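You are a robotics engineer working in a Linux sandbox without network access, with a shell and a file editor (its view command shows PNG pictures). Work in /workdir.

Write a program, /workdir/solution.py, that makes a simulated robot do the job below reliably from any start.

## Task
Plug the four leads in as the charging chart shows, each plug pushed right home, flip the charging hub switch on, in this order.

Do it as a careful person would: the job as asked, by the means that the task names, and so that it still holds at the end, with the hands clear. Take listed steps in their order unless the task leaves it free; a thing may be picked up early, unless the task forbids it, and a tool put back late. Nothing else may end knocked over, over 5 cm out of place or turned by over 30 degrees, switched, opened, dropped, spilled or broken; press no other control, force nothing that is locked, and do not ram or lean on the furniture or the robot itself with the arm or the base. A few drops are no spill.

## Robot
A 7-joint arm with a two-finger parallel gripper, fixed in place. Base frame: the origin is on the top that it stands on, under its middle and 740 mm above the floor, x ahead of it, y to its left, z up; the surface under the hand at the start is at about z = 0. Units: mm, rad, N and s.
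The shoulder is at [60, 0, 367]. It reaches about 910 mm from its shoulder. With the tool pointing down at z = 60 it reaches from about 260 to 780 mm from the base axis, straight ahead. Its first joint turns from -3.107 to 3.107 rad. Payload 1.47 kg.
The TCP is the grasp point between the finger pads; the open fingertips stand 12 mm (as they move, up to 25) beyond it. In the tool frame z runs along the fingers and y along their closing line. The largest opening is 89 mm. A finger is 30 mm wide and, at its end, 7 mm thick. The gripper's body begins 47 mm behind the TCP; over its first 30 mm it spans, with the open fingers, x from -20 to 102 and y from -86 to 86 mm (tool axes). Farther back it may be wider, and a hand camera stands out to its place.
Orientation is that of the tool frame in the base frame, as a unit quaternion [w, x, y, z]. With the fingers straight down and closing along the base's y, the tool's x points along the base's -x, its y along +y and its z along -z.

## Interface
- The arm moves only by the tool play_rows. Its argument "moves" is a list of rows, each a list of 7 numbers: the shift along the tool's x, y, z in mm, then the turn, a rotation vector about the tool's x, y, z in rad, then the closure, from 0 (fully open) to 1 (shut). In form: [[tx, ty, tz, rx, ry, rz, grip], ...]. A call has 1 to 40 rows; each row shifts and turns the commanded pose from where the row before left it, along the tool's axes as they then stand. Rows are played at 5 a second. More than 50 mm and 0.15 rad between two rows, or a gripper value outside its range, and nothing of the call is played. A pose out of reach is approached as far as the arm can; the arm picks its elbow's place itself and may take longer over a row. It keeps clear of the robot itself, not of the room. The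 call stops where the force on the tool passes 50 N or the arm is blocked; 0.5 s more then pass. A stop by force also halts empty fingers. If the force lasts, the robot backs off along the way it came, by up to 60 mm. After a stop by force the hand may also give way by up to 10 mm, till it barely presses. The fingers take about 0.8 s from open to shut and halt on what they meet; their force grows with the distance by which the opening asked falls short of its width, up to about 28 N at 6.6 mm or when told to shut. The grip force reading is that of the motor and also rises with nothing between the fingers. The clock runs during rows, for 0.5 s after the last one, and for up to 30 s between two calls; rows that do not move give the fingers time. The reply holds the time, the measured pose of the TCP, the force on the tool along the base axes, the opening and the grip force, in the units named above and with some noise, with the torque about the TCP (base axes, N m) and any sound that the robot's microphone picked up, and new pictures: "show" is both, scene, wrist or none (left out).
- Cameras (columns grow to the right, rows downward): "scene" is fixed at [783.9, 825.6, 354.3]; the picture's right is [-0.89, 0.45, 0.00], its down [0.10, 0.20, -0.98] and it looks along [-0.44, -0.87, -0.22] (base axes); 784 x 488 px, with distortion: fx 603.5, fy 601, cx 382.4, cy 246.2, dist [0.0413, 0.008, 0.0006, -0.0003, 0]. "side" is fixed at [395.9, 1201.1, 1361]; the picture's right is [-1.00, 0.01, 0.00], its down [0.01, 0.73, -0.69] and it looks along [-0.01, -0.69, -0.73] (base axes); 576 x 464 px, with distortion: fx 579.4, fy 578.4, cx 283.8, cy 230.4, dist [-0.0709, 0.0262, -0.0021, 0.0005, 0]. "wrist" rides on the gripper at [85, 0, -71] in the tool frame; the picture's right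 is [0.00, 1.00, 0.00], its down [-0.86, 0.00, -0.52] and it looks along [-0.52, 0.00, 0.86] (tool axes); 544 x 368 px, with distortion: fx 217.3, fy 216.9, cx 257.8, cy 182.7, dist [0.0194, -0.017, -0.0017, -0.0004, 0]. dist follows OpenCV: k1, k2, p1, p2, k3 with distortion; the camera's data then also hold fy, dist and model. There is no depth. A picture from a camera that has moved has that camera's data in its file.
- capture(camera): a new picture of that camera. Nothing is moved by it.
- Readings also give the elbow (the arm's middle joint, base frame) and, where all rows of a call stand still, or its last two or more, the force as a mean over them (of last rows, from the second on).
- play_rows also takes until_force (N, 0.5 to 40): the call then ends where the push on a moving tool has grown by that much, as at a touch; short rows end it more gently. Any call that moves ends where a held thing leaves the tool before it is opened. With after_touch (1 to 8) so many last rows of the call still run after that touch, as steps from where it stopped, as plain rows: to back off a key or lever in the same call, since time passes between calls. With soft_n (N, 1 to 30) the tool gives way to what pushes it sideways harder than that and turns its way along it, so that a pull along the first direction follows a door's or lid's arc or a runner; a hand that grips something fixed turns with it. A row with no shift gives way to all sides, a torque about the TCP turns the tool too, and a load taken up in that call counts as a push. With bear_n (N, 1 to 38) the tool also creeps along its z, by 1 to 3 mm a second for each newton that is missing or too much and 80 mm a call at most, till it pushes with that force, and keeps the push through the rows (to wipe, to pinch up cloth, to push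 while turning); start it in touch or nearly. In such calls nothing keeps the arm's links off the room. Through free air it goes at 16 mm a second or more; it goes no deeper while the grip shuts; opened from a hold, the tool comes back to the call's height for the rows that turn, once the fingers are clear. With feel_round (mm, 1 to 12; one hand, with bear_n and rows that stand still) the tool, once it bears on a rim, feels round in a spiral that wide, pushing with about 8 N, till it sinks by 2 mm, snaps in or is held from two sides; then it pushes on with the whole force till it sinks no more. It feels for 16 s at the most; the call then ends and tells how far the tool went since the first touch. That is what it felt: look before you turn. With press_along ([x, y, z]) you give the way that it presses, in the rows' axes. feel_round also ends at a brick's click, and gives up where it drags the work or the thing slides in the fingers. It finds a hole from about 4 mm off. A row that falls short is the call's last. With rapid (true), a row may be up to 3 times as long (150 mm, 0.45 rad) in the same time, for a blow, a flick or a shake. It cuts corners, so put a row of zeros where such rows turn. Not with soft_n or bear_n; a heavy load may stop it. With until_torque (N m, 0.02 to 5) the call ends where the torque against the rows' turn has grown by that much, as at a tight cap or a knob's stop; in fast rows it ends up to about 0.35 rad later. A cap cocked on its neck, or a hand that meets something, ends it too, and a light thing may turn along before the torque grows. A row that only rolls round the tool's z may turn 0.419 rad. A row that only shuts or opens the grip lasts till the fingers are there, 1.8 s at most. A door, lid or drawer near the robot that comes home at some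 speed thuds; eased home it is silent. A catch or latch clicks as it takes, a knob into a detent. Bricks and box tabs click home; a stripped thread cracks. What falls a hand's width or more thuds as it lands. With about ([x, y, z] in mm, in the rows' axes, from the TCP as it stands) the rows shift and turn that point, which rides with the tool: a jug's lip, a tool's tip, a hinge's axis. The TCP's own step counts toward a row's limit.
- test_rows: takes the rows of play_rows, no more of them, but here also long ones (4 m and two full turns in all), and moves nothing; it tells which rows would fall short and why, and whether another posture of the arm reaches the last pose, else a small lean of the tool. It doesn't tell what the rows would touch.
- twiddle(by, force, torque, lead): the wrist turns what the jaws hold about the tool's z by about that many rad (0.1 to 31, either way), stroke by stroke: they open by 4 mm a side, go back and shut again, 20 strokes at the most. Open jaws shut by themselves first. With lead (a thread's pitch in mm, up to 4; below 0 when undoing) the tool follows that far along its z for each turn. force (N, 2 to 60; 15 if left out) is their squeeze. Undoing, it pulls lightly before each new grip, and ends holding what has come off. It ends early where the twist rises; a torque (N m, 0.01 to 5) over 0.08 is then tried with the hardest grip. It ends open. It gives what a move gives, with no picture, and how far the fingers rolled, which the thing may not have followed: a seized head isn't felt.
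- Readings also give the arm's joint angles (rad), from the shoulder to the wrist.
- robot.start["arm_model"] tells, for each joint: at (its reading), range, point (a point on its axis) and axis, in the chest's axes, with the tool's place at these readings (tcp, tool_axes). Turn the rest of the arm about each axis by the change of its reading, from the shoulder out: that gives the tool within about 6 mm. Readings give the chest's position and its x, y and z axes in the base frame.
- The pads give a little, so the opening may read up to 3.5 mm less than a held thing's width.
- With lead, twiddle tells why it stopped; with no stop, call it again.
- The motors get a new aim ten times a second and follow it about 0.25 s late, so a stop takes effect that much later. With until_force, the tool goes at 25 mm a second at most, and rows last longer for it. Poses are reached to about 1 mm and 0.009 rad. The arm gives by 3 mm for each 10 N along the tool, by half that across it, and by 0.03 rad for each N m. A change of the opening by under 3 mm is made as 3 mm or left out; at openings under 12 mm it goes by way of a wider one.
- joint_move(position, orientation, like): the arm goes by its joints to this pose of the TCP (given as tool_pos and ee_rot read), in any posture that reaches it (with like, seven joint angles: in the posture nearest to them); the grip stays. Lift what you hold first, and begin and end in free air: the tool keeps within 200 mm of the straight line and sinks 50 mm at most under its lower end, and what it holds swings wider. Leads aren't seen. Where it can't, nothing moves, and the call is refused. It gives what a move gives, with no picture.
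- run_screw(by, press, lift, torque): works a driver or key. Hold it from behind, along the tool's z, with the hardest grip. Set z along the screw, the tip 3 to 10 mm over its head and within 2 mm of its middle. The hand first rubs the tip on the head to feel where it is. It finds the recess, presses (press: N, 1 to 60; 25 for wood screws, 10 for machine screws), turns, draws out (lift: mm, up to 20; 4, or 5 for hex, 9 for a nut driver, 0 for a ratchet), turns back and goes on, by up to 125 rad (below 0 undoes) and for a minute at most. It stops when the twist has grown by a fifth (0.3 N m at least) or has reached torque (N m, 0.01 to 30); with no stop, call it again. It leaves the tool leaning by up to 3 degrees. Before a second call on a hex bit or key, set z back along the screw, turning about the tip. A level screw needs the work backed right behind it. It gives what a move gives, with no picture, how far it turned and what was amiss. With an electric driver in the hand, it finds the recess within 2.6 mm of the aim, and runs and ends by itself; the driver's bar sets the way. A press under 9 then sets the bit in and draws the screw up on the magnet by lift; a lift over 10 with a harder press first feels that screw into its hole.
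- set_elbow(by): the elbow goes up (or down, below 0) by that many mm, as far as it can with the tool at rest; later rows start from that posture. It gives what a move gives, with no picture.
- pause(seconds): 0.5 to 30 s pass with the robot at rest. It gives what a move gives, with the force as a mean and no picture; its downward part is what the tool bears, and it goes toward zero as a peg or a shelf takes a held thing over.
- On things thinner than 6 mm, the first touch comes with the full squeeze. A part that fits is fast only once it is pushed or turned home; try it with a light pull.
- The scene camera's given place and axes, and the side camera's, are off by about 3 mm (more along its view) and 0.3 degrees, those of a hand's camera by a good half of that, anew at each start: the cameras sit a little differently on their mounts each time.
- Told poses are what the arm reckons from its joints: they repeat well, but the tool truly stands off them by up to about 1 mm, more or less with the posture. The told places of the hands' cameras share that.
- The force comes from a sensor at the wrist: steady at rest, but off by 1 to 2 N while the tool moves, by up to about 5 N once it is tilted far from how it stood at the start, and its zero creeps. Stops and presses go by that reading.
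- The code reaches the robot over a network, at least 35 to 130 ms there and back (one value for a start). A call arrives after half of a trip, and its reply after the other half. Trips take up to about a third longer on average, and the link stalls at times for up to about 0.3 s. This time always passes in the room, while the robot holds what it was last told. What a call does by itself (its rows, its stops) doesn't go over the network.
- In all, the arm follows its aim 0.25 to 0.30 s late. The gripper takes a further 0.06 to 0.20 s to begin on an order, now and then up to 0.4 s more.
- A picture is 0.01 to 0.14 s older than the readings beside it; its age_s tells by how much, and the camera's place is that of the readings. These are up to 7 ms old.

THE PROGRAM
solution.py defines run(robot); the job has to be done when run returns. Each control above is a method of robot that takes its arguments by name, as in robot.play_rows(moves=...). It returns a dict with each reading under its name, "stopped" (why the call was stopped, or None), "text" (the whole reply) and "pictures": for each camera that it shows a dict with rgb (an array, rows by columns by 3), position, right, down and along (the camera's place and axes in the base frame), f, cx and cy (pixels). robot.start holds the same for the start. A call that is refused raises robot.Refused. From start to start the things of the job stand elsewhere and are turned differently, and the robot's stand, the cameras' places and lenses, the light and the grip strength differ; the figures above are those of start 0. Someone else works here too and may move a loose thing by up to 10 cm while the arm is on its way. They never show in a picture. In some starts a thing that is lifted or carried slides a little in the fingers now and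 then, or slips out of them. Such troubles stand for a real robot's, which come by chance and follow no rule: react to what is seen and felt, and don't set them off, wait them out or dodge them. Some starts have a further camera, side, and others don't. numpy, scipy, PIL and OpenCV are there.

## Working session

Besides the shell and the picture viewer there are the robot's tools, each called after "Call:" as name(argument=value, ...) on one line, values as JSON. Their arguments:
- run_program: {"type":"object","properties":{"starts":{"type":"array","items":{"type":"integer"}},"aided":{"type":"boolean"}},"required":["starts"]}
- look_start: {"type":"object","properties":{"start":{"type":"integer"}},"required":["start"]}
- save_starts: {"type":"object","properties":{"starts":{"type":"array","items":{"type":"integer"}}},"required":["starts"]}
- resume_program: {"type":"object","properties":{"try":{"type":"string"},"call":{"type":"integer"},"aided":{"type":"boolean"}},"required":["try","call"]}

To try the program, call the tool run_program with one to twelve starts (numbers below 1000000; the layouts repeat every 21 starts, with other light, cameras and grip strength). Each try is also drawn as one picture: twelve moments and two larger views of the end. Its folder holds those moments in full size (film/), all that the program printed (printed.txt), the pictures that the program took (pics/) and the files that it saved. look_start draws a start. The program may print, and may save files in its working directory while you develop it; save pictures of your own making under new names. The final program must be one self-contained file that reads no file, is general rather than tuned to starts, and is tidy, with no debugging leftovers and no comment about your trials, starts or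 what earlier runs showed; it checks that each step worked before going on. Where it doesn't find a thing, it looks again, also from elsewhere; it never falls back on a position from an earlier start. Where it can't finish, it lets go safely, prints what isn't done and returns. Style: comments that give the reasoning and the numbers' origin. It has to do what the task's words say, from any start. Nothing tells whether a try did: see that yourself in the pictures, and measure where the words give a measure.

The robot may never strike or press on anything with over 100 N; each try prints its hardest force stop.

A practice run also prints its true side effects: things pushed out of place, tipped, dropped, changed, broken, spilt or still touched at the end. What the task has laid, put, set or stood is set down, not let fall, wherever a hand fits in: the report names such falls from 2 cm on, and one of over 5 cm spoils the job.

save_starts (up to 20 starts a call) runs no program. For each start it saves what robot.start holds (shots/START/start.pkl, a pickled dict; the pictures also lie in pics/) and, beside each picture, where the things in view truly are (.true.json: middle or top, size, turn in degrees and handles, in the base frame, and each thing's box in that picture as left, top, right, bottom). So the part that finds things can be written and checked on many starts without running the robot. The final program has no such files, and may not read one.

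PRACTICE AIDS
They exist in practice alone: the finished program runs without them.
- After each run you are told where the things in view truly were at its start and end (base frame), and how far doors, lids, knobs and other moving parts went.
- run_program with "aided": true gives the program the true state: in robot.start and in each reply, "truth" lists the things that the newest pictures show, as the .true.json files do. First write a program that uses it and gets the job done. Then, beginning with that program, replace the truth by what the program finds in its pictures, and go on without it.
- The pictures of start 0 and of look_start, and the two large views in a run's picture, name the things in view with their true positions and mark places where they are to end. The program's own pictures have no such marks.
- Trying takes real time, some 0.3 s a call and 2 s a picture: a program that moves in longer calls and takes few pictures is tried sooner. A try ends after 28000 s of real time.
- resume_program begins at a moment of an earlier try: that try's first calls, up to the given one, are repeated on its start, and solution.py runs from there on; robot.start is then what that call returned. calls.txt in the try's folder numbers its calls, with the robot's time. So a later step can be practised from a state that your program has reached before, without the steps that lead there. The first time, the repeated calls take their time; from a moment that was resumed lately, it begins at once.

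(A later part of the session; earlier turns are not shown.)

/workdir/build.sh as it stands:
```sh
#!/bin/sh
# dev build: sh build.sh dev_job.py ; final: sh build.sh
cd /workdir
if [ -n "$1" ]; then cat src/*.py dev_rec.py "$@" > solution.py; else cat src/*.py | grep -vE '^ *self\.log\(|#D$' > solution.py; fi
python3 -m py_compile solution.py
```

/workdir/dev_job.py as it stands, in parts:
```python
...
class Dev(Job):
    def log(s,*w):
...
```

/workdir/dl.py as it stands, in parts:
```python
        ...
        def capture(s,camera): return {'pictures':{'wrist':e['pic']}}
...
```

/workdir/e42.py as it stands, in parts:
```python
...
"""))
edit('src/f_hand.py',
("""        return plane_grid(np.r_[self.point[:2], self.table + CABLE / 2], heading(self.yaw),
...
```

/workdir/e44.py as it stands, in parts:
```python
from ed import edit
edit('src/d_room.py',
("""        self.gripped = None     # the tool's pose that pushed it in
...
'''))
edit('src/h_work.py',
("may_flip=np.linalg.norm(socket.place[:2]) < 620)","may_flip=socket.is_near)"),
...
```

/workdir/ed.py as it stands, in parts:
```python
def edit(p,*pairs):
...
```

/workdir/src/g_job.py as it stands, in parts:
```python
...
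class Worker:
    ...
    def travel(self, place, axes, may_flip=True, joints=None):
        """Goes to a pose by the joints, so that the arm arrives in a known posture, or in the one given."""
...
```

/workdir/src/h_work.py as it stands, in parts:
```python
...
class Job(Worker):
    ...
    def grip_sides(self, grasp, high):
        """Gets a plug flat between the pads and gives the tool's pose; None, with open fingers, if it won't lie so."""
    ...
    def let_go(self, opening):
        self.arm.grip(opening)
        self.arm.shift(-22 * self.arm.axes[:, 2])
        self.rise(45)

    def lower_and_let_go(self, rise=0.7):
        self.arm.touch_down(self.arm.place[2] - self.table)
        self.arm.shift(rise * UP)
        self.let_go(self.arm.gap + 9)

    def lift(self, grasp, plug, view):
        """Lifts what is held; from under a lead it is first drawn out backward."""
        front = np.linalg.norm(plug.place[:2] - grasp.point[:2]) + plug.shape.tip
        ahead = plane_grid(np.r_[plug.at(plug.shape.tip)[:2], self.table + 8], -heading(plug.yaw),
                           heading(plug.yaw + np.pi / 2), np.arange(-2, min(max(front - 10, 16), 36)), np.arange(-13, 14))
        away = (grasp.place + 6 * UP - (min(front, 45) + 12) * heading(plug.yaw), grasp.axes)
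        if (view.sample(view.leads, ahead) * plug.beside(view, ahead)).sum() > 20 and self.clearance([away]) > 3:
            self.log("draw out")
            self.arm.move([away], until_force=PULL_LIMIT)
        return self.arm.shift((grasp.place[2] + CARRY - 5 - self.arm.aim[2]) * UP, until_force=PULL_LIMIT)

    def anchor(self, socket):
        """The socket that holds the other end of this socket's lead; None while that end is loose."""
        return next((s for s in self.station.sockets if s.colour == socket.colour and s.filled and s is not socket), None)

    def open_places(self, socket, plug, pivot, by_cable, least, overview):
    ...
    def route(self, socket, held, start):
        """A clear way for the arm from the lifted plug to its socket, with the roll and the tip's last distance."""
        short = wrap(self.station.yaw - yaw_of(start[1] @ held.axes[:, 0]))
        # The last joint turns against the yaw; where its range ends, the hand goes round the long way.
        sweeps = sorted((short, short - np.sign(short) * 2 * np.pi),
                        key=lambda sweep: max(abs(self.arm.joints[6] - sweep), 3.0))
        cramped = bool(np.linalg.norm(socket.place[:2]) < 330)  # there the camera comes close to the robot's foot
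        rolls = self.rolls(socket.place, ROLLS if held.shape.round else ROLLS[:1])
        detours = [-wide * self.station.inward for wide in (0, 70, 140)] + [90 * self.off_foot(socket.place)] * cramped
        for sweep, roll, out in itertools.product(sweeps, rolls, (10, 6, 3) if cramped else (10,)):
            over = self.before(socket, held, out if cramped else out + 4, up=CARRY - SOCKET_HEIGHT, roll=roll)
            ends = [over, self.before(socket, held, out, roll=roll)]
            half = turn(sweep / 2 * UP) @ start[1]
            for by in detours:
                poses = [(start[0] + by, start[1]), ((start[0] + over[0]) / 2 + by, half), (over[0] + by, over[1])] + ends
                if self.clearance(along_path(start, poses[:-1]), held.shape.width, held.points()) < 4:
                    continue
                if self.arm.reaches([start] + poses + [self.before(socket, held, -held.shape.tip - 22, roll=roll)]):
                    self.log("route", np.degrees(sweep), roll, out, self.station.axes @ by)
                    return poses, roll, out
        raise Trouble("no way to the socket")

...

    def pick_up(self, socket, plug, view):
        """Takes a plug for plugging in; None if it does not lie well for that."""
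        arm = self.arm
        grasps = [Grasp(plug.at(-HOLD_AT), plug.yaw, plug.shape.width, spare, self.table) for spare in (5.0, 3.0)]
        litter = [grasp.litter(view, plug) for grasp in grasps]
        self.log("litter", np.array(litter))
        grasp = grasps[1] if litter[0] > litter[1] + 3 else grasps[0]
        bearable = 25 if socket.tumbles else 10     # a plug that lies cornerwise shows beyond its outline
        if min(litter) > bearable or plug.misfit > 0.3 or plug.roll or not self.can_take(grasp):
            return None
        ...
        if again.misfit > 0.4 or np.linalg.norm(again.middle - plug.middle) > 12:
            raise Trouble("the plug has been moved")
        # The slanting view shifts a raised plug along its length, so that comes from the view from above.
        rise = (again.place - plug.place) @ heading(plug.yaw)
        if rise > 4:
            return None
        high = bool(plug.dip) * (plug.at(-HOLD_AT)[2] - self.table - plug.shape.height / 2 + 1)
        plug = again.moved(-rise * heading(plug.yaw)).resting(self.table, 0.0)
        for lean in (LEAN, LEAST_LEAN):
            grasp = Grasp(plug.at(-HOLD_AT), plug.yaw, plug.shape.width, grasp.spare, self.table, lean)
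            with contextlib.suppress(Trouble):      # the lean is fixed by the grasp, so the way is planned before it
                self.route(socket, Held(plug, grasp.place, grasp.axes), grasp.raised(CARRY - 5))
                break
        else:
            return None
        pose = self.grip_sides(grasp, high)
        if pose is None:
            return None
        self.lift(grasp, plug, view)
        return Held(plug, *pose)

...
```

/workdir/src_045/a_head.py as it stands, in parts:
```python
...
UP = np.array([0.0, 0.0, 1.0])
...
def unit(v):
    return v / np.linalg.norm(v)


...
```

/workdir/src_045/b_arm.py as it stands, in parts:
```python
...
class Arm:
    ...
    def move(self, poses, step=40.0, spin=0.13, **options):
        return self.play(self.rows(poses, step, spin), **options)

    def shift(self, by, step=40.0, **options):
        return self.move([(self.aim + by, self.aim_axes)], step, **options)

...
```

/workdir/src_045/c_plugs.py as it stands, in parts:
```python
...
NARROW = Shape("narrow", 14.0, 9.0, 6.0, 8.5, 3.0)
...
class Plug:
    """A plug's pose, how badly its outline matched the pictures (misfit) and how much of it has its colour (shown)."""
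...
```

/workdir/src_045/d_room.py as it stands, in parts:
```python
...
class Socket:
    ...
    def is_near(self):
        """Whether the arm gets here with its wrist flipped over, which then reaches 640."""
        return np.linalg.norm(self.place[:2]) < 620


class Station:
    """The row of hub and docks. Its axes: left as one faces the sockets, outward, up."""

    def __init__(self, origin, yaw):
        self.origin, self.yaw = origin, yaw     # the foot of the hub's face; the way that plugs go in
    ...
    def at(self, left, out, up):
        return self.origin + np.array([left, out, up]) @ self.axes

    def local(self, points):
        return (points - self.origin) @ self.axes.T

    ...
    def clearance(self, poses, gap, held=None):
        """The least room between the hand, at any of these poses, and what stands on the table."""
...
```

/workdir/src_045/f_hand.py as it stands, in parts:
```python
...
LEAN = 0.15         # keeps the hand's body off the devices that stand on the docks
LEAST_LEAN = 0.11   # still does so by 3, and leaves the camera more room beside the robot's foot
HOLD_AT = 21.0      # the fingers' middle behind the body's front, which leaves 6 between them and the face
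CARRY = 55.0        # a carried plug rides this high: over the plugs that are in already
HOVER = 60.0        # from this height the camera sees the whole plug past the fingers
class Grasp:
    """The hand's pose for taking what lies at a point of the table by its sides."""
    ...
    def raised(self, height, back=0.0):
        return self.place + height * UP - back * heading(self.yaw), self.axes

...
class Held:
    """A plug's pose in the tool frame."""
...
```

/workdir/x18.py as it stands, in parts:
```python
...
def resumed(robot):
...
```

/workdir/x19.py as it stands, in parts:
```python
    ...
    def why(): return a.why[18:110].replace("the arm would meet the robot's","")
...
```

```bash
cd /workdir; cat src/a_head.py src/b_arm.py src/i_run.py
```

```text
"""Plug four leads into a charging hub and its docks as the chart shows, then switch the hub on.

The hand camera finds the hub, the docks, the chart and the plugs. Each plug is taken from above
by its sides, measured in the fingers, lined up with its socket and pushed till it snaps home.
A plug that lies badly is first laid out in the open. Units are mm, rad and N.
"""
import collections
import contextlib
import copy
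import itertools

import cv2
import numpy as np
from scipy import ndimage
from scipy.optimize import least_squares
from scipy.spatial.transform import Rotation

UP = np.array([0.0, 0.0, 1.0])


class Trouble(Exception):
    """A step did not work out; the caller looks again or tries another way."""


MISHAPS = (Trouble, ValueError, IndexError, cv2.error)      # the others come of a fit that has nothing to go on


# ---------------------------------------------------------------- geometry

def unit(v):
    return v / np.linalg.norm(v)


def heading(yaw):
    return np.array([np.cos(yaw), np.sin(yaw), 0.0])


def wrap(angle):
    return (angle + np.pi) % (2 * np.pi) - np.pi


def turn(rotvec):
    return cv2.Rodrigues(np.asarray(rotvec, float))[0]


def turn_between(a, b):
    """The rotation vector, in a's axes, that takes the frame a to the frame b."""
    return Rotation.from_matrix(a.T @ b).as_rotvec()


def yaw_of(v):
    return np.arctan2(v[1], v[0])


def frame(yaw, roll=0.0, dip=0.0):
    """Axes of a thing whose x points along yaw, dips below the level, and is what it is rolled about."""
    return turn([0, 0, yaw]) @ turn([0, dip, 0]) @ turn([roll, 0, 0])


def tool_frame(yaw, lean=0.0, roll=0.0):
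    """Fingers down and the camera looking along yaw; lean puts the fingertips ahead of the wrist."""
    return frame(yaw, roll) @ turn([0, -lean, 0]) @ np.diag([-1.0, 1.0, -1.0])


def box_points(x, y, z, spacing=14.0):
    """Points spread over the faces of the box that spans the three ranges."""
    axes = [np.linspace(a, b, int(np.ceil(abs(b - a) / spacing)) + 1) for a, b in (x, y, z)]
    grid = np.stack(np.meshgrid(*axes, indexing="ij"), -1)
    shell = np.ones(grid.shape[:3], bool)
    shell[1:-1, 1:-1, 1:-1] = False
    return grid[shell]


def box_distance(points, low, high):
    """Distance of points from an axis-aligned box, below zero inside it."""
    d = np.maximum(low - points, points - high)
    return np.linalg.norm(np.maximum(d, 0), axis=-1) + np.minimum(d.max(-1), 0)


class View:
    """A picture with its camera's model; shift corrects the camera's told place."""

    def __init__(self, picture, shift=0.0):
        self.rgb = np.asarray(picture["rgb"], np.float32)
        self.place = np.asarray(picture["position"], float) + shift
        u, _, v = np.linalg.svd(np.array([picture[k] for k in ("right", "down", "along")], float))
        self.axes = u @ v
        self.focal = np.array([picture["f"], picture.get("fy", picture["f"])])
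        self.centre = np.array([picture["cx"], picture["cy"]]) - 0.5       # counted from the first pixel's middle
        self.dist = np.asarray(picture.get("dist", np.zeros(5)), float)
        self.free = np.ones(self.rgb.shape[:2], np.float32)     # 0 where the hand hides the room
        self.leads = np.zeros_like(self.free)                   # 1 where a lead shows; see paint

    def pixel(self, points):
        q = (np.asarray(points, float) - self.place) @ self.axes.T
        depth = np.maximum(q[..., 2], 1.0)
        x, y = q[..., 0] / depth, q[..., 1] / depth
        k1, k2, p1, p2, k3 = self.dist
        r = np.minimum(x * x + y * y, 2.6)      # the lens model folds back beyond the picture's corners
        g = 1 + r * (k1 + r * (k2 + r * k3))
        bent = np.stack([x * g + 2 * p1 * x * y + p2 * (r + 2 * x * x),
                         y * g + p1 * (r + 2 * y * y) + 2 * p2 * x * y], -1)
        return bent * self.focal + self.centre

    def ray(self, pixels):
        pixels = np.asarray(pixels, float)
        matrix = np.array([[self.focal[0], 0, self.centre[0]], [0, self.focal[1], self.centre[1]], [0, 0, 1]])
        flat = cv2.undistortPoints(pixels.reshape(-1, 1, 2), matrix, self.dist).reshape(pixels.shape)
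        rays = np.concatenate([flat, np.ones(flat.shape[:-1] + (1,))], -1) @ self.axes
        return rays / np.linalg.norm(rays, axis=-1, keepdims=True)

    def on_plane(self, pixels, point, normal):
        rays = self.ray(pixels)
        return self.place + rays * ((point - self.place) @ normal / (rays @ normal))[..., None]

    def sample(self, image, points):
        """The image's values where a grid of points shows; zero outside the picture."""
        at = np.clip(self.pixel(points), -9, 9999).astype(np.float32)
        return cv2.remap(image, at[..., 0], at[..., 1], cv2.INTER_LINEAR)


def plane_grid(origin, across, along, columns, rows):
    return origin + columns[None, :, None] * across + rows[:, None, None] * along


def level_grid(origin, yaw, ahead, aside):
    return plane_grid(origin, heading(yaw), heading(yaw + np.pi / 2), ahead, aside)


# ---------------------------------------------------------------- the arm

FULL_OPENING = 89.0
FINGER_HALF = 15.0                          # a finger is 30 wide
CAMERA_AT = np.array([85.0, 0.0, -70.0])    # the hand camera's place in the tool frame
SWIVELS = (0.7, 0.4, 1.05)           # elbow swung this far to the right: clear of the shoulder's and wrist's dead points
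FOLD = 2.85         # the robot swings its joints only into postures whose elbow is folded less than this
NEUTRAL = np.array([-1.3, 0.6, 1.4, 2.45, -1.0, 0.8, -1.5])     # such a posture, ahead of the base


def finger_reach(gap):
    """How far the fingertips stand beyond the TCP; felt on the table at five openings."""
    return np.interp(gap, [0, 27, 44, 70, 89], [25.6, 25.6, 24.3, 19.5, 13.0])


def hand_boxes(gap):
    """The hand as boxes in the tool frame, measured in side pictures; the fingertips come first."""
    tip, inner = finger_reach(gap), gap / 2
    knuckle = 62 + 24 * gap / FULL_OPENING
    boxes = []
    for x, y, z in (((-15, 15), (inner, inner + 7), (tip - 14, tip)),
                    ((-16, 16), (inner, inner + 14), (tip - 45, tip - 14)),
                    ((-13, 13), (inner, (inner + knuckle) / 2 + 8), (tip - 58, tip - 42)),
                    ((-13, 13), (min(inner, 20), knuckle), (-65, tip - 58))):
        boxes += [(x, y, z), (x, (-y[1], -y[0]), z)]
    return boxes + [((-28, 28), (-52, 52), (-85, -44)), ((-39, 39), (-56, 56), (-150, -85)),
                    ((-59, -39), (-22, 22), (-117, -80)),       # a box on the body's front
                    ((72, 108), (-16, 16), (-96, -61)),         # the camera
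                    ((39, 75), (-7, 7), (-125, -85)),           # its strut
                    ((-42, 42), (-42, 42), (-260, -150))]       # the wrist


class Kinematics:
    """The arm's joints as robot.start describes them."""

    def __init__(self, start):
        model, chest = start["arm_model"], np.array(start["chest position"])
        self.zero, self.limits = np.array(model["at"]), np.array(model["range"])
        self.points = np.array(model["point"]) + chest
        self.axes = np.array([unit(np.array(a)) for a in model["axis"]])
        self.tcp, self.tool = np.array(model["tcp"]) + chest, np.array(model["tool_axes"]).T

    def forward(self, joints):
        """The tool's place and axes, and a point on each joint's axis."""
        rot, shift, points = np.eye(3), np.zeros(3), []
        for point, axis, angle in zip(self.points, self.axes, joints - self.zero):
            points.append(rot @ point + shift)
            step = turn(axis * angle)
            shift = shift + rot @ (point - step @ point)
            rot = rot @ step
        return rot @ self.tcp + shift, rot @ self.tool, np.array(points)

    @staticmethod
    def swivel(points):
        """How far the elbow is swung to the right about the line from shoulder to wrist."""
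        line = unit(points[5] - points[1])
        up = unit(UP - line * line[2])
        elbow = points[3] - points[1]
        return np.arctan2(elbow @ np.cross(line, up), elbow @ up)

    def solve(self, place, axes, swivel, joints=NEUTRAL):
        """Joint angles for a pose, followed out from a known posture; None if it is too far."""
        def miss(joints, goal, goal_axes):
            p, r, points = self.forward(joints)
            return np.r_[p - goal, 200 * turn_between(goal_axes, r), 60 * (self.swivel(points) - swivel)]

        first, first_axes, _ = self.forward(joints)
        spin = turn_between(first_axes, axes)
        for share in (0.33, 0.67, 1.0):
            goal = (first + share * (place - first), first_axes @ turn(share * spin))
            fit = least_squares(miss, joints, args=goal, max_nfev=15)
            joints = fit.x
        return joints if np.abs(fit.fun[:6]).max() < 1 else None

    def posture(self, place, axes, may_flip=True):
        """Joint angles for a pose with room to spare at every joint; None if there are none.

        Where the last joint's range ends, a wrist that is flipped over takes it to the range's middle,
        at the cost of 150 in reach. Failing that, the hand is turned the long way round."""
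        spare = np.array([0.07] * 6 + [0.13])
        low, high = self.limits[:, 0] + spare, self.limits[:, 1] - spare
        for swivel in SWIVELS:
            joints = self.solve(place, axes, swivel)
            if joints is None:
                continue
            options = [joints, np.r_[joints[:6], wrap(joints[6])]]
            if may_flip and -4.0 < joints[6] < -2.8:
                flipped = joints * [1, 1, 1, 1, 1, -1, 1] + [0, 0, 0, 0, np.pi, 0, np.pi]
                options.insert(0, self.solve(place, axes, swivel, flipped))
            for joints in options:
                if joints is not None and np.all((joints > low) & (joints < high)):
                    return joints
        return None

    def nudged(self, joints, place):
        """The posture nearest to the given one that has the TCP at about this place."""
        low, high = self.limits[:, 0] + 0.1, self.limits[:, 1] - 0.1
        high[3] = FOLD
        return least_squares(lambda trial: np.r_[self.forward(trial)[0] - place, 80 * (trial - joints)],
                             np.clip(joints, low, high), bounds=(low, high), max_nfev=12).x


class Arm:
    """Moves in the base frame, keeping track of the commanded pose that the rows add to."""

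    def __init__(self, robot):
        self.robot = robot
        self.kinematics = Kinematics(robot.start)
        self.camera_shift = np.zeros(3)     # true less told place of the hand camera, tool frame
        self.opening = FULL_OPENING
        self.sounds = ""
        self.note(robot.start)
        self.aim, self.aim_axes = self.place, self.axes

    def note(self, reply):
        w, x, y, z = reply["ee_rot"]
        self.place = np.array(reply["tool_pos"], float)
        self.axes = Rotation.from_quat([x, y, z, w]).as_matrix()
        self.force = np.array(reply["force"], float)
        self.gap = reply["finger_gap"]
        self.joints = np.array(reply["joint angles"], float)
        self.stopped = reply["stopped"]
        self.fell_short = "out of reach" in reply["text"]
        self.sounds += " ".join(line for line in reply["text"].splitlines() if line.startswith("heard"))

    def is_at(self, place, axes):
        return np.linalg.norm(self.place - place) < 8 and np.linalg.norm(turn_between(self.axes, axes)) < 0.04

    def heard(self, sound):
        return sound in self.sounds

    def rows(self, poses, step=40.0, spin=0.13, start=None):
        place, axes = start or (self.aim, self.aim_axes)
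        closure = float(np.clip(1 - self.opening / FULL_OPENING, 0, 1))
        rows = []
        for goal, goal_axes in poses:
            shift, rotvec = goal - place, turn_between(axes, goal_axes)
            count = int(max(1, np.ceil(np.linalg.norm(shift) / step), np.ceil(np.linalg.norm(rotvec) / spin)))
            for k in range(count):
                now = axes @ turn(rotvec * k / count)
                rows.append([*map(float, now.T @ shift / count), *map(float, rotvec / count), closure])
            place, axes = goal, goal_axes
        return rows

    def play(self, rows, **options):
        """Plays rows; False if the robot stopped early or fell short."""
        for first in range(0, len(rows), 40):
            part = rows[first:first + 40]
            self.note(self.robot.play_rows(moves=part, **options))
            for row in part:
                self.aim = self.aim + self.aim_axes @ row[:3]
                self.aim_axes = self.aim_axes @ turn(row[3:6])
            off, twist = self.place - self.aim, turn_between(self.aim_axes, self.axes)
            load = np.linalg.norm(self.force)
            # At full stretch the arm gives by 1.5 mm for each newton; farther off than that, it has lost the aim.
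            lost = np.linalg.norm(off) > 4 + 1.6 * load or np.linalg.norm(twist) > 0.04 + 0.006 * load
            if self.stopped or self.fell_short or lost:
                self.aim, self.aim_axes = self.place, self.axes
                return False
            if load < 2.5:      # in free air the readings scatter round the robot's aim: follow them slowly
                self.aim, self.aim_axes = self.aim + 0.3 * off, self.aim_axes @ turn(0.3 * twist)
        return True

    def move(self, poses, step=40.0, spin=0.13, **options):
        return self.play(self.rows(poses, step, spin), **options)

    def shift(self, by, step=40.0, **options):
        return self.move([(self.aim + by, self.aim_axes)], step, **options)

    def touch_down(self, depth):
        """Sinks till the table is felt, at 10 mm a second: a stop comes 0.3 s late, and near its base the arm is stiff."""
        self.shift(-depth * UP, step=2, until_force=2.5)

    def reaches(self, poses):
        """Whether the robot says that it can follow these poses from where it stands."""
        try:
            reply = self.robot.test_rows(moves=self.rows(poses, 400.0, 1.0))
        except self.robot.Refused:
            return False
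        self.why = reply["text"]    #D
        return "every row is in reach" in reply["text"]

    def grip(self, opening):
        self.opening = opening
        self.play(self.rows([(self.aim, self.aim_axes)] * 3))

    def take_posture(self, place, axes, joints):
        x, y, z, w = map(float, Rotation.from_matrix(axes).as_quat())
        self.note(self.robot.joint_move(position=[*map(float, place)], orientation=[w, x, y, z],
                                        like=[*map(float, joints)]))
        self.aim, self.aim_axes = self.place, self.axes

    def look(self):
        """A picture from the hand camera, with what the hand hides marked."""
        picture = self.robot.capture(camera="wrist")["pictures"]["wrist"]
        view = View(picture, self.axes @ self.camera_shift)
        for box in hand_boxes(self.gap)[:9]:
            corners = np.array(list(itertools.product(*box))) @ self.axes.T + self.place
            outline = cv2.convexHull(np.clip(view.pixel(corners), -3000, 3000).round().astype(np.int32))
            cv2.fillConvexPoly(view.free, outline, 0.0)
        view.tool = (self.place, self.axes)
        return view


def run(robot):
    job, switched = Job(robot), False
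    try:
        job.learn_station()
        switched = job.plug_all() and job.switch_on()       # the hub stays off unless every plug is home
    except (*MISHAPS, robot.Refused) as trouble:
        print(f"Stopped: {trouble}.")
    job.withdraw()
    if not switched:
        sockets = job.station.sockets if job.station else []
        missing = [f"the plug of {socket.name}" for socket in sockets if not socket.home] if sockets else ["all plugs"]
        print("Not done: " + ", ".join(missing + ["the hub's switch"]) + ".")
```

```bash
cd /workdir; sh build.sh; ls runs | tail -12; cat runs/049*/dev.txt; echo; cat runs/048*/dev.txt | cut -c1-260 | head -20; echo; cat runs/050*/dev.txt | cut -c1-220 | head -40; grep -n -B22 -A8 'HARD' runs/046_start188/dev.txt | cut -c1-200 | tail -60
```

```text
045_start151
045_start180
046_start146
046_start147
046_start167
046_start188
047_start147
047_start52
047_start80
048_start188
049_start188
050_start188
   0  568.6 at [-143.7 56.8 93.2] [355.1 78.5 93.2] [-0.45 0.55 0.92 2.39 2.27 -0.56 0.23] [0.01 -0.0 -1.0] [-0.99 -0.16 -0.01] 11.6 [3.1 3.7 -2.4]
   0  568.6 clear 26.75
   0  568.6 by [0.0 0.0 80.0] 26.75
   1  570.7 after [-140.0 58.3 106.1] [2.3 2.7 -2.2] [0.18, -0.15, 0.07] STOP 6: the force on the tool 

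   0  222.9 at [-1.9 139.5 88.5] [396.9 237.2 88.5] [-0.17 0.83 1.02 2.11 2.04 -0.69 0.35] [0.14 0.06 -0.99] [-0.91 -0.4 -0.15] 23.1 [-0.1 -0.3 0.3]
   1  222.9   test 7 False would fall short: row 4, 5, 6 (row 4: the arm would meet the robot's body; short by 38.0 mm and 0.209 rad; another posture of the arm reaches the last pose)
   2  222.9   test 7 False would fall short: row 5, 6 (row 5: the arm would meet the robot's body; short by 8.0 mm and 0.0 rad; another posture of the arm reaches the last pose)
   3  222.9   test 7 False would fall short: row 4, 5, 6 (row 4: the arm would meet the robot's body; short by 30.0 mm and 0.175 rad; another posture of the arm reaches the last pose)
   4  222.9   test 7 False would fall short: row 5, 6 (row 5: the arm would meet the robot's body; short by 6.0 mm and 0.0 rad; another posture of the arm reaches the last pose)
   5  222.9   test 7 False would fall short: row 4, 5, 6 (row 4: the arm would meet the robot's body; short by 21.0 mm and 0.122 rad; another posture of the arm reaches the last pose)
   6  222.9   test 7 False would fall short: row 6 (row 6: the arm would meet the robot's body; short by 24.0 mm and 0.0 rad; another posture of the arm reaches the last pose)
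   7  222.9   test 7 False would fall short: row 7, 8, 9, 10, 11 (row 7: the arm would meet the robot's body; short by 15.0 mm and 0.192 rad; another posture of the arm reaches the last pose)
   8  222.9   test 7 False would fall short: row 8, 9, 10, 11 (row 8: joint 7 at its end (1 is at the shoulder); short by 53.0 mm and 0.646 rad; another posture of the arm reaches the last pose)
   9  222.9   test 7 False would fall short: row 7, 8, 9, 10, 11 (row 7: the arm would meet the robot's body; short by 15.0 mm and 0.175 rad; another posture of the arm reaches the last pose)
  10  222.9   test 7 False would fall short: row 8, 9, 10, 11 (row 8: joint 7 at its end (1 is at the shoulder); short by 54.0 mm and 0.681 rad; another posture of the arm reaches the last pose)
  11  222.9   test 7 False would fall short: row 7, 8, 9, 10, 11 (row 7: the arm would meet the robot's body; short by 16.0 mm and 0.192 rad; another posture of the arm reaches the last pose)
  12  222.9   test 7 False would fall short: row 8, 9, 10, 11 (row 8: joint 7 at its end (1 is at the shoulder); short by 56.0 mm and 0.681 rad; another posture of the arm reaches the last pose)
  12  222.9 no route 0.15
  13  222.9   test 7 False would fall short: row 4, 5, 6 (row 4: the arm would meet the robot's body; short by 22.0 mm and 0.122 rad; another posture of the arm reaches the last pose)
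  14  222.9   test 7 False would fall short: row 5, 6 (row 5: the arm would meet the robot's body; short by 4.0 mm and 0.0 rad; another posture of the arm reaches the last pose)
  15  222.9   test 7 False would fall short: row 6 (row 6: the arm would meet the robot's body; short by 25.0 mm and 0.0 rad; another posture of the arm reaches the last pose)
  16  222.9   test 7 False would fall short: row 6 (row 6: the arm would meet the robot's body; short by 23.0 mm and 0.0 rad; another posture of the arm reaches the last pose)
  17  222.9   test 7 False would fall short: row 6 (row 6: the arm would meet the robot's body; short by 17.0 mm and 0.0 rad; another posture of the arm reaches the last pose)
  18  222.9   test 7 False would fall short: row 6 (row 6: the arm would meet the robot's body; short by 17.0 mm and 0.0 rad; another posture of the arm reaches the last pose)

  26  227.4 -69 239 -79 0.2 0.18 [-0.08 0.22 0.97 2.59 -0.55 0.6 -0.39] ['row 6 (row 6:  body; short by 23.0 mm and 0.0 rad; another pos', 'row 6 (row 6:  body; short by 14.0 mm and 0.0 rad; another pos']
  52  231.6 -69 239 -79 0.7 0.66 [-0.49 0.68 1.37 2.52 -1.06 0.93 -0.04] ['row 5, 6 (row 5:  body; short by 7.0 mm and 0.0 rad; another p', 'row 6 (row 6:  body; short by 13.0 mm and 0.0 rad; another pos']
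  77  234.8 -69 239 -79 1.1 1.04 [-0.56 1.05 1.47 2.49 -1.3 1.25 0.08] ['row 5, 6 (row 5:  body; short by 8.0 mm and 0.0 rad; another p', 'row 6 (row 6:  body; short by 13.0 mm and 0.0 rad; another pos']
 102  234.8 -69 239 -79 -0.5 1.04 [-0.56 1.05 1.47 2.49 -1.3 1.25 0.08] ['row 5, 6 (row 5:  body; short by 8.0 mm and 0.0 rad; another p', 'row 6 (row 6:  body; short by 13.0 mm and 0.0 rad; another pos']
 116  242.3 -65 76 -23 0.2 0.19 [-0.7 0.22 1.06 2.66 -0.86 0.38 -1.6] ['row 5, 6 (row 5:  body; short by 4.0 mm and 0.0 rad; another p', 'row 6 (row 6:  body; short by 18.0 mm and 0.0 rad; another pos']
 130  246.7 -65 76 -23 0.7 0.67 [-1.05 0.68 1.4 2.6 -1.32 0.79 -1.32] ['row 5, 6 (row 5:  body; short by 4.0 mm and 0.0 rad; another p', 'row 6 (row 6:  body; short by 17.0 mm and 0.0 rad; another pos']
 143  250.1 -65 76 -23 1.1 1.09 [-1.11 1.09 1.49 2.59 -1.52 1.17 -1.26] ['row 6 (row 6:  body; short by 25.0 mm and 0.0 rad; another pos', 'row 6 (row 6:  body; short by 16.0 mm and 0.0 rad; another pos']
 156  255.7 -65 76 -23 -0.5 -0.47 [-1.2 -0.49 1.87 2.65 0.92 0.42 -2.88] ['row 5, 6, 7 (row 5:  body; short by 79.0 mm and 0.0 rad; anoth', 'row 4, 5, 6, 7 (row 4:  body; short by 44.0 mm and 0.07 rad; a']
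 178  260.3 135 96 42 0.2 0.21 [0.15 0.54 0.41 2.07 -0.4 0.45 -3.03] ['row 6 (row 6:  body; short by 25.0 mm and 0.0 rad; another pos', 'row 6 (row 6:  body; short by 17.0 mm and 0.0 rad; another pos']
 196  265.5 135 96 42 0.7 0.68 [-0.37 0.85 1.0 2.0 -1.06 0.74 -2.62] ['row 6 (row 6:  body; short by 22.0 mm and 0.0 rad; another pos', ('out', 3, 5)]
 218  268.4 135 96 42 1.1 1.04 [-0.52 1.14 1.26 1.97 -1.35 1.01 -2.52] ['row 6 (row 6:  body; short by 24.0 mm and 0.0 rad; another pos', 'row 6 (row 6:  body; short by 15.0 mm and 0.0 rad; another pos']
 243  277.5 135 96 42 -0.5 0.19 [0.19 0.54 0.37 2.07 -0.36 0.44 -3.05] ['row 6 (row 6:  body; short by 25.0 mm and 0.0 rad; another pos', 'row 6 (row 6:  body; short by 15.0 mm and 0.0 rad; another pos']
 258  284.6 -150 100 -70 0.2 0.22 [-1.49 0.23 1.85 2.84 -0.83 0.52 -0.8] ['row 5, 6 (row 5:  body; short by 6.0 mm and 0.0 rad; another p', ('out', 3, 6)]
 271  287.4 -150 100 -70 0.7 0.69 [-1.3 0.69 1.61 2.79 -1.25 0.9 -0.52] ['row 5, 6 (row 5:  body; short by 4.0 mm and 0.0 rad; another p', 'row 6 (row 6:  body; short by 15.0 mm and 0.0 rad; another pos']
 284  290.4 -150 100 -70 1.1 1.06 [-1.27 1.06 1.59 2.77 -1.42 1.24 -0.44] ['row 6 (row 6:  body; short by 25.0 mm and 0.0 rad; another pos', 'row 6 (row 6:  body; short by 16.0 mm and 0.0 rad; another pos']
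 300  295.5 -150 100 -70 -0.5 0.2 [-1.53 0.21 1.89 2.85 -0.8 0.49 -0.82] ['row 6 (row 6:  body; short by 22.0 mm and 0.0 rad; another pos', ('out', 3, 6)]
 315  299.1 -200 90 -100 0.2 0.25 [-1.88 0.29 2.11 2.93 -0.78 0.57 -0.44] ['row 5, 6 (row 5:  body; short by 4.0 mm and 0.0 rad; another p', 'row 6 (row 6:  body; short by 18.0 mm and 0.0 rad; another pos']
 330  303.0 -200 90 -100 0.7 0.72 [-1.54 0.73 1.7 2.87 -1.19 0.96 -0.16] ['row 5, 6 (row 5:  body; short by 4.0 mm and 0.0 rad; another p', 'row 6, 7 (row 6: joint 1 at its end (1 is at the shoulder); short by 24.0 mm an
 345  306.8 -200 90 -100 1.1 1.07 [-1.5 1.07 1.64 2.86 -1.38 1.26 -0.06] ['row 6, 7 (row 6: joint 1 at its end (1 is at the shoulder); short by 24.0 mm and 0.0 rad; an', 'row 6, 7 (row 6: joint 1 at its end (1 is at the 
 361  313.9 -200 90 -100 -0.5 -0.22 [-0.43 -0.27 0.95 2.98 0.25 0.44 -1.14] ['row 6 (row 6:  body; short by 25.0 mm and 0.0 rad; another pos', 'row 6 (row 6:  body; short by 16.0 mm and 0.0 rad; another pos']
 387  318.8 -120 130 -45 0.2 0.23 [-1.25 0.24 1.72 2.82 -0.92 0.48 -1.03] ['row 6 (row 6:  body; short by 22.0 mm and 0.0 rad; another pos', 'row 6 (row 6:  body; short by 13.0 mm and 0.0 rad; another pos']
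 412  321.8 -120 130 -45 0.7 0.71 [-1.14 0.71 1.58 2.77 -1.31 0.89 -0.79] ['row 5, 6 (row 5:  body; short by 7.0 mm and 0.0 rad; another p', 'row 6 (row 6:  body; short by 17.0 mm and 0.0 rad; another pos']
 437  324.6 -120 130 -45 1.1 1.06 [-1.14 1.06 1.58 2.76 -1.47 1.21 -0.74] ['row 5, 6 (row 5:  body; short by 8.0 mm and 0.0 rad; another p', 'row 6 (row 6:  body; short by 19.0 mm and 0.0 rad; another pos']
 465  329.6 -120 130 -45 -0.5 0.15 [-1.38 0.15 1.87 2.84 -0.78 0.41 -1.13] ['row 6 (row 6:  body; short by 24.0 mm and 0.0 rad; another pos', 'row 6 (row 6:  body; short by 13.0 mm and 0.0 rad; another pos']
 492  334.6 -200 80 -45 0.2 0.19 [-2.31 0.29 2.43 3.04 -0.95 0.38 -1.32] ['row 6, 7 (row 6: joint 1 at its end (1 is at the shoulder); short by 25.0 mm and 0.0 rad; an', 'row 5, 6, 7 (row 5:  body; short by 66.0 mm and 0
 519  339.7 -200 80 -45 0.7 0.18 [-2.34 0.29 2.45 3.04 -0.96 0.37 -1.33] ['row 6, 7 (row 6: joint 1 at its end (1 is at the shoulder); short by 26.0 mm and 0.0 rad; an', 'row 6, 7 (row 6: joint 1 at its end (1 is at the 
 546  345.3 -200 80 -45 1.1 0.18 [-2.34 0.29 2.45 3.04 -0.93 0.38 -1.35] ['row 6, 7 (row 6: joint 1 at its end (1 is at the shoulder); short by 26.0 mm and 0.0 rad; an', 'row 5, 6, 7 (row 5:  body; short by 87.0 mm and 0
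 575  354.2 -200 80 -45 -0.5 0.12 [0.61 -0.26 -0.47 3.06 -0.85 0.32 -1.39] ['row 6 (row 6:  body; short by 26.0 mm and 0.0 rad; another pos', 'row 6 (row 6:  body; short by 17.0 mm and 0.0 rad; another pos']
257- 459  509.6   push 30.3 [0.1 17.7 -0.8] [0.19 -0.8] 
258- 460  510.4   push 25.8 [0.7 15.2 -0.7] [0.28 -1.0] heard: snap
259- 461  511.4 finish port4 True
260- 464  514.7 travel 0 1
261- 466  516.4 pic 64 survey
262- 466  516.4 next night {'port1': 122, 'baby': 171, 'face': 125, 'night': -31}
263- 466  516.4 travel 0 1
264- 468  522.6 pic 65 top
265- 468  522.6 top <purple round [-35. 193.] yaw 149 mis 0.04 | err [-0.5  0.6  0.1] tilt 90 z [0.0, 11.0]>
266- 471  525.1 pic 66 side
267- 474  526.8 pic 67 side
268- 474  526.8 stereo <purple round [-35. 193.] yaw 149 mis 0.04 roll 0 dip 1 up -1.7 | err [-0.4  0.5 -2.2] tilt 90 z [0.0, 11.0]>
269- 474  526.8 travel 0 1
270- 476  532.7 pic 68 cross
271- 476  532.7 under 283 [51.4 82.6 2.6]
272- 476  532.7 lay out 62.674557 4 102.02
273- 476  532.7 travel 0 2
274- 482  544.3 touch [0.19 0.31 -0.4] [-0.1 0.1 0.7] STOP 11: the force on the tool
275- 484  546.7 gap 2.4
276- 486  549.3 lay down [-184.4 -77.4 0.0] -0.27 0.0 313
277- 492  568.1 travel 0 0
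278- 492  568.1 not there [-1.14 0.64 1.65 2.1 -0.37 1.2 -1.65] 29 every row is in reach
279: 493  570.1 HARD play_rows stopped in row 2: the force on the tool passed its limit at 61 N (the readings are from after the stop); the c
280- 493  570.1 travel 80 4
281- 498  577.7 pic 69 survey
282- 498  577.7 next night {'port1': 122, 'baby': 201, 'face': 157, 'night': -23}
283- 498  577.7 travel 0 1
284- 500  581.1 pic 70 top
285- 500  581.1 top <purple round [-35. 205.] yaw 93 mis 0.02 | err [1.3 0.1 0.1] tilt 90 z [-2.0, 13.0]>
286- 503  582.6 pic 71 side
287- 506  584.3 pic 72 side
```

```bash
cd /workdir; python3 - <<'E'
from ed import edit
edit('src/f_hand.py',
("""LEAST_LEAN = 0.11   # still does so by 3, and leaves the camera more room beside the robot's foot
""","""LESS_LEANS = (0.11, 0.07)   # leave the camera more room beside the robot's foot; the device there stands 40 back
"""))
edit('src/d_room.py',
("""        return np.linalg.norm(self.place[:2]) < 620
""","""        return np.linalg.norm(self.place[:2]) < 620

    @property
    def is_cramped(self):
        \"\"\"Whether the camera comes close to the robot's foot while the hand is at this socket.\"\"\"
        return bool(np.linalg.norm(self.place[:2]) < 330)
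"""))
edit('src/h_work.py',
("""        cramped = bool(np.linalg.norm(socket.place[:2]) < 330)  # there the camera comes close to the robot's foot
""","""        cramped = socket.is_cramped
"""),
("""        for lean in (LEAN, LEAST_LEAN):
            grasp = Grasp(plug.at(-HOLD_AT), plug.yaw, plug.shape.width, grasp.spare, self.table, lean)
            with contextlib.suppress(Trouble):      # the lean is fixed by the grasp, so the way is planned before it
                self.route(socket, Held(plug, grasp.place, grasp.axes), grasp.raised(CARRY - 5))
                break
        else:
            return None
        pose = self.grip_sides(grasp, high)
        if pose is None:
""","""        grasp = self.routed_grasp(socket, plug, grasp.spare)
        pose = grasp and self.grip_sides(grasp, high)
        if pose is None:
"""),
("""    def pick_up(self, socket, plug, view):
""","""    def routed_grasp(self, socket, plug, spare):
        \"\"\"The grasp fixes the hand's lean at the socket: gives one from which there is a way, if possible a roomy one.\"\"\"
        found = None
        for lean in (LEAN, *LESS_LEANS) if socket.is_cramped else (LEAN,):
            grasp = Grasp(plug.at(-HOLD_AT), plug.yaw, plug.shape.width, spare, self.table, lean)
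            with contextlib.suppress(Trouble):
                _, _, out = self.route(socket, Held(plug, grasp.place, grasp.axes), grasp.raised(CARRY - 5))
                found = grasp
                if out > 3:
                    break
        return found

    def pick_up(self, socket, plug, view):
"""),
("""        self.let_go(self.arm.gap + 9)

""","""        self.let_go(self.arm.gap + 9)
        self.come_free()

    def come_free(self):
        \"\"\"Frees a finger from a loop of cable, which slips off once the hand has given way to its pull.\"\"\"
        arm = self.arm
        for _ in range(3):
            pull = arm.force * [1, 1, 0]
            if np.linalg.norm(pull) < 3:        # a free hand that leans reads up to 2
                break
            slack = (arm.aim + 35 * unit(pull), arm.aim_axes)
            if self.clearance([slack]) > 4:
                arm.move([slack], until_force=3)
            arm.shift(30 * UP, until_force=3)
            self.log("come free", pull, arm.force, arm.stopped)

"""))
E
grep -n LEAST_LEAN src/*.py
# did LEAST_LEAN ever matter at a socket that is not cramped?
grep -h -A0 ' route ' runs/04[46]_*/dev.txt runs/030_*/dev.txt | awk '{print $5,$6}' | sort | uniq -c
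python3 - <<'E'
s=open('x18.py').read()
head=s[:s.index('def run(robot):')]
open('x20.py','w').write(head+'''
def run(robot):
  try:
    j=resumed(robot); a=j.arm; T=j.station; r=a.robot
    j.log('at',T.local(a.place),a.gap,a.force)
    if robot.start['time_s']>500:
        for s in (T.ports[1],T.ports[2],T.ports[3],T.docks[1]): s.filled=True
        j.come_free()
        j.log('free?',T.local(a.place),a.force)
        for c in('scene','wrist'):
            cv2.imwrite(f'm_{c}.png',np.asarray(robot.capture(camera=c)['pictures'][c]['rgb'])[...,::-1])
        a.shift(80*UP,until_force=4); j.log('after',T.local(a.place),a.force,str(a.stopped)[:60])
        cv2.imwrite('n_scene.png',np.asarray(robot.capture(camera='scene')['pictures']['scene']['rgb'])[...,::-1])
        return
    K=a.kinematics; so=T.docks[2]; L=j.log
    for l,o,yaw in ((6,144,69),(-69,239,-79),(-65,76,-23),(135,96,42),(-150,100,-70),(-200,90,-100),(-120,130,-45),(-200,80,-45),(0,200,150),(-100,200,-160)):
        j.log=lambda *w: None
        plug=Plug(2,NARROW,T.at(l,o,4.5),np.radians(yaw)); g=Grasp(plug.at(-HOLD_AT),plug.yaw,14,5,0,LEAN)
        try: j.travel(*g.raised(HOVER+30))
        except Trouble as t: L(l,o,yaw,str(t)); continue
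        res=[]
        for lean in (LEAN,*LESS_LEANS):
            g=Grasp(plug.at(-HOLD_AT),plug.yaw,14,5,0,lean); h=Held(plug,g.place,g.axes)
            try: res.append(j.route(so,h,g.raised(CARRY-5))[2])
            except Trouble: res.append(a.why[18:80])
        L(l,o,yaw,a.joints,res)
  except Exception:
    import traceback; print(traceback.format_exc()[-900:])
''')
E
sh build.sh dev_job.py x20.py
```

```text
    418  
     88 -0.0 10
      7 -0.0 3
      1 -0.0 6
    270 0.0 10
     34 0.25 10
     17 0.45 10
      2 0.6 10
```

Call:
resume_program(try="046_start188", call=492)

```text
start 188: the program ran to its end; ended at 576 s after 6 calls; force stops 0; side effects: none; picture: runs/051_start188/film.png
truly, at the start (base frame, mm): teal lead middle [550.0, 387.0, 2.0]; teal wide plug middle [506.0, 265.0, 5.0], turned 170.0 degrees; teal round plug middle [549.0, 257.0, 6.0], turned 170.0 degrees; orange lead middle [191.0, 167.0, 3.0]; orange wide plug middle [261.0, 276.0, 5.0], turned -42.0 degrees; orange narrow plug middle [292.0, 246.0, 5.0], turned -46.0 degrees; purple lead middle [420.0, 406.0, 2.0]; purple wide plug middle [322.0, 321.0, 5.0], turned 141.0 degrees; purple round plug middle [356.0, 293.0, 6.0], turned 141.0 degrees; red lead middle [255.0, 136.0, 3.0]; red wide plug middle [380.0, 178.0, 5.0], turned -75.0 degrees; red narrow plug middle [382.0, 134.0, 5.0], turned -82.0 degrees; charging hub switch middle [487.0, 65.0, 56.0], turned to -0.0 degrees (shut 0.0, open 20.0); charging chart middle [660.0, -23.0, 133.0], turned -135.0 degrees
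truly, at the end (base frame, mm): teal lead middle [544.0, 344.0, 14.0]; teal wide plug middle [500.0, 165.0, 30.0], turned -135.0 degrees; teal round plug middle [722.0, 388.0, 30.0], turned -135.0 degrees; orange lead middle [260.0, 154.0, 2.0]; orange wide plug middle [263.0, 277.0, 5.0], turned -25.0 degrees; orange narrow plug middle [313.0, 277.0, 5.0], turned -18.0 degrees; purple lead middle [374.0, 141.0, 16.0]; purple wide plug middle [442.0, 108.0, 30.0], turned -131.0 degrees; purple round plug middle [334.0, 251.0, 6.0], turned 6.0 degrees; red lead middle [360.0, 206.0, 22.0]; red wide plug middle [470.0, 136.0, 30.0], turned -131.0 degrees; red narrow plug middle [355.0, 119.0, 9.0], turned -136.0 degrees; charging hub switch middle [487.0, 65.0, 56.0], turned to -0.0 degrees (shut 0.0, open 20.0); charging chart middle [660.0, -23.0, 133.0], turned -135.0 degrees
truly, parts that move: charging hub switch turns from 0 (shut) to 20 (open) degrees: -0 at the start, -0 to -0 on the way, -0 at the end
```

Call:
resume_program(try="046_start188", call=184)

```text
start 188: the program ran to its end; ended at 274 s after 260 calls; force stops 0; side effects: none; picture: runs/052_start188/film.png
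truly, at the start (base frame, mm): teal lead middle [550.0, 387.0, 2.0]; teal wide plug middle [506.0, 265.0, 5.0], turned 170.0 degrees; teal round plug middle [549.0, 257.0, 6.0], turned 170.0 degrees; orange lead middle [191.0, 167.0, 3.0]; orange wide plug middle [261.0, 276.0, 5.0], turned -42.0 degrees; orange narrow plug middle [292.0, 246.0, 5.0], turned -46.0 degrees; purple lead middle [420.0, 406.0, 2.0]; purple wide plug middle [322.0, 321.0, 5.0], turned 141.0 degrees; purple round plug middle [356.0, 293.0, 6.0], turned 141.0 degrees; red lead middle [255.0, 136.0, 3.0]; red wide plug middle [380.0, 178.0, 5.0], turned -75.0 degrees; red narrow plug middle [382.0, 134.0, 5.0], turned -82.0 degrees; charging hub switch middle [487.0, 65.0, 56.0], turned to -0.0 degrees (shut 0.0, open 20.0); charging chart middle [660.0, -23.0, 133.0], turned -135.0 degrees
truly, at the end (base frame, mm): teal lead middle [543.0, 344.0, 14.0]; teal wide plug middle [500.0, 165.0, 30.0], turned -135.0 degrees; teal round plug middle [722.0, 388.0, 30.0], turned -135.0 degrees; orange lead middle [217.0, 158.0, 3.0]; orange wide plug middle [261.0, 276.0, 5.0], turned -42.0 degrees; orange narrow plug middle [309.0, 255.0, 5.0], turned -27.0 degrees; purple lead middle [420.0, 406.0, 2.0]; purple wide plug middle [322.0, 321.0, 5.0], turned 141.0 degrees; purple round plug middle [356.0, 293.0, 6.0], turned 141.0 degrees; red lead middle [342.0, 167.0, 10.0]; red wide plug middle [470.0, 137.0, 30.0], turned -132.0 degrees; red narrow plug middle [399.0, 245.0, 6.0], turned -21.0 degrees; charging hub switch middle [487.0, 65.0, 56.0], turned to -0.0 degrees (shut 0.0, open 20.0); charging chart middle [660.0, -23.0, 133.0], turned -135.0 degrees
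truly, parts that move: charging hub switch turns from 0 (shut) to 20 (open) degrees: -0 at the start, -0 to -0 on the way, -0 at the end
```

```bash
cd /workdir; cat runs/051*/dev.txt | cut -c1-200; echo; cat runs/052*/dev.txt | cut -c1-260; python3 - <<'E'
import cv2,numpy as np,glob
d=glob.glob('runs/051_start188')[0]
import os
print(os.listdir(d))
im=[cv2.imread(f'{d}/{n}.png') for n in('m_scene','n_scene')]
cv2.imwrite('v/a.png',np.hstack([cv2.resize(i[60:400,250:700],None,fx=1.6,fy=1.6) for i in im]))
E
```

```text
   0  568.6 at [-143.7 56.8 93.2] 11.6 [3.1 3.7 -2.4]
   2  572.4 come free [3.1 3.7 -0.0] [-0.2 -0.2 -0.1] None
   2  572.4 free? [-110.6 60.3 122.8] [-0.2 -0.2 -0.1]
   3  576.4 after [-110.7 60.4 202.7] [-0.3 -0.2 0.0] None

   0  222.9 at [-1.7 139.3 88.3] 23.1 [-0.1 -0.3 0.3]
  21  224.0 6 144 69 [-0.23 0.8 1.1 2.1 2.12 -0.75 0.3] ['row 8, 9, 10, 11 (row 8: joint 7 at its end (1 is at the shoul', 3, 6]
  50  231.8 -69 239 -79 [-0.49 0.68 1.37 2.52 -1.07 0.94 -0.04] ["row 9, 10 (row 9: the arm would meet the robot's body; short b", "row 10 (row 10: the arm would meet the robot's body; short by ", 6]
  68  236.3 -65 76 -23 [-1.04 0.68 1.4 2.6 -1.32 0.79 -1.32] ["row 5, 6 (row 5: the arm would meet the robot's body; short by", "row 6 (row 6: the arm would meet the robot's body; short by 17", 3]
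  95  241.0 135 96 42 [-0.37 0.85 1.0 2.0 -1.06 0.74 -2.63] ['row 3, 4, 5, 6, 7, 8, 9, 10 (row 3: joint 7 at its end (1 is a', 'row 3, 4, 5, 6, 7, 8, 10 (row 3: joint 7 at its end (1 is at t', 3]
 114  247.2 -150 100 -70 [-1.3 0.69 1.61 2.79 -1.25 0.9 -0.52] ["row 6 (row 6: the arm would meet the robot's body; short by 25", 3, "row 5, 6, 7 (row 5: the arm would meet the robot's body; short"]
 135  251.5 -200 90 -100 [-1.55 0.72 1.7 2.87 -1.2 0.94 -0.16] ["row 5, 6 (row 5: the arm would meet the robot's body; short by", "row 6 (row 6: the arm would meet the robot's body; short by 13", "row 5, 6, 7 (row 5: the arm would meet the robot's body; short"
 172  255.8 -120 130 -45 [-1.14 0.71 1.58 2.77 -1.31 0.89 -0.79] ["row 5, 6 (row 5: the arm would meet the robot's body; short by", "row 6 (row 6: the arm would meet the robot's body; short by 17", "row 5, 6, 7 (row 5: the arm would meet the robot's body; shor
 211  261.6 -200 80 -45 [-2.31 0.29 2.43 3.04 -0.95 0.39 -1.33] ['row 6, 7 (row 6: joint 1 at its end (1 is at the shoulder); sh', "row 5, 6, 7 (row 5: the arm would meet the robot's body; short", "row 4, 5, 6, 7 (row 4: the arm would meet the robot's body; sh
 239  268.4 0 200 150 [-0.55 0.71 1.18 2.37 -0.83 0.73 1.77] ["row 7, 8 (row 7: the arm would meet the robot's body; short by", "row 8 (row 8: the arm would meet the robot's body; short by 12", 6]
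 260  272.4 -100 200 -160 [-0.83 0.68 1.42 2.61 -0.92 0.83 1.03] ["row 10 (row 10: the arm would meet the robot's body; short by ", 3, 6]
['film', 'n_scene.png', 'dev.txt', 'calls.txt', 'solution.py', 'm_wrist.png', 'printed.txt', 'pics', 'm_scene.png', 'film.png']
```

View /workdir/v/a.png

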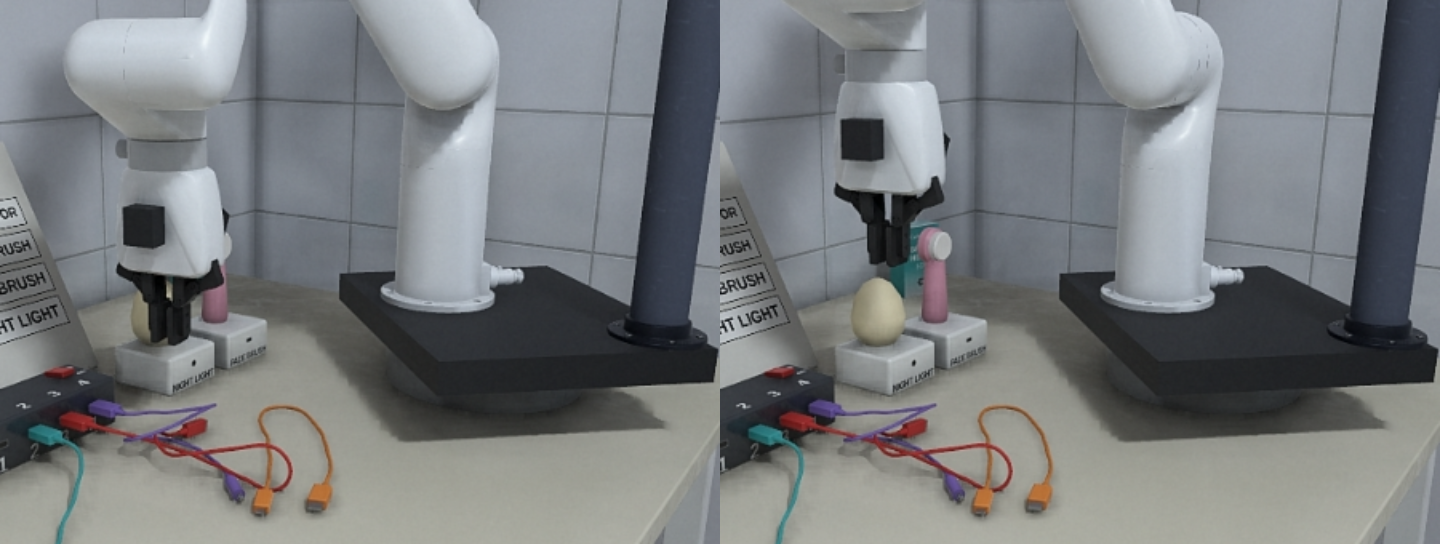

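```bash
cd /workdir; python3 - <<'E'
s=open('x18.py').read()
head=s[:s.index('def run(robot):')]
open('x21.py','w').write(head+'''
def run(robot):
  try:
    j=resumed(robot); a=j.arm; T=j.station; r=a.robot
    K=a.kinematics; so=T.docks[2]; L=j.log
    for l,o,yaw in ((-120,130,-45),(-65,76,-23),(-150,100,-70)):
        j.log=lambda *w: None
        plug=Plug(2,NARROW,T.at(l,o,4.5),np.radians(yaw)); g=Grasp(plug.at(-HOLD_AT),plug.yaw,14,5,0,LEAN)
        try: j.travel(*g.raised(HOVER+30))
        except Trouble as t: L(l,o,yaw,str(t)); continue
        for lean in (0.11,0.07,0.04):
            g=Grasp(plug.at(-HOLD_AT),plug.yaw,14,5,0,lean); h=Held(plug,g.place,g.axes)
            R=a.reaches; ws=[]
            def reaches(p):
                ok=R(p); ws.append((round(T.local(p[-2][0])[1]),round(T.local(p[1][0])[0]),round(T.local(p[1][0])[1]),a.why[18:110].replace("the arm would meet the robot's","").replace('; another','').replace('short by',''))); return ok
            a.reaches=reaches
            try: res=j.route(so,h,g.raised(CARRY-5))[2]
            except Trouble: res=None
            a.reaches=R
            L(l,o,yaw,lean,res)
            for w in ws[:7]: L('    ',*w)
  except Exception:
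    import traceback; print(traceback.format_exc()[-900:])
''')
E
sh build.sh dev_job.py x21.py
```

```text
(no output)
```

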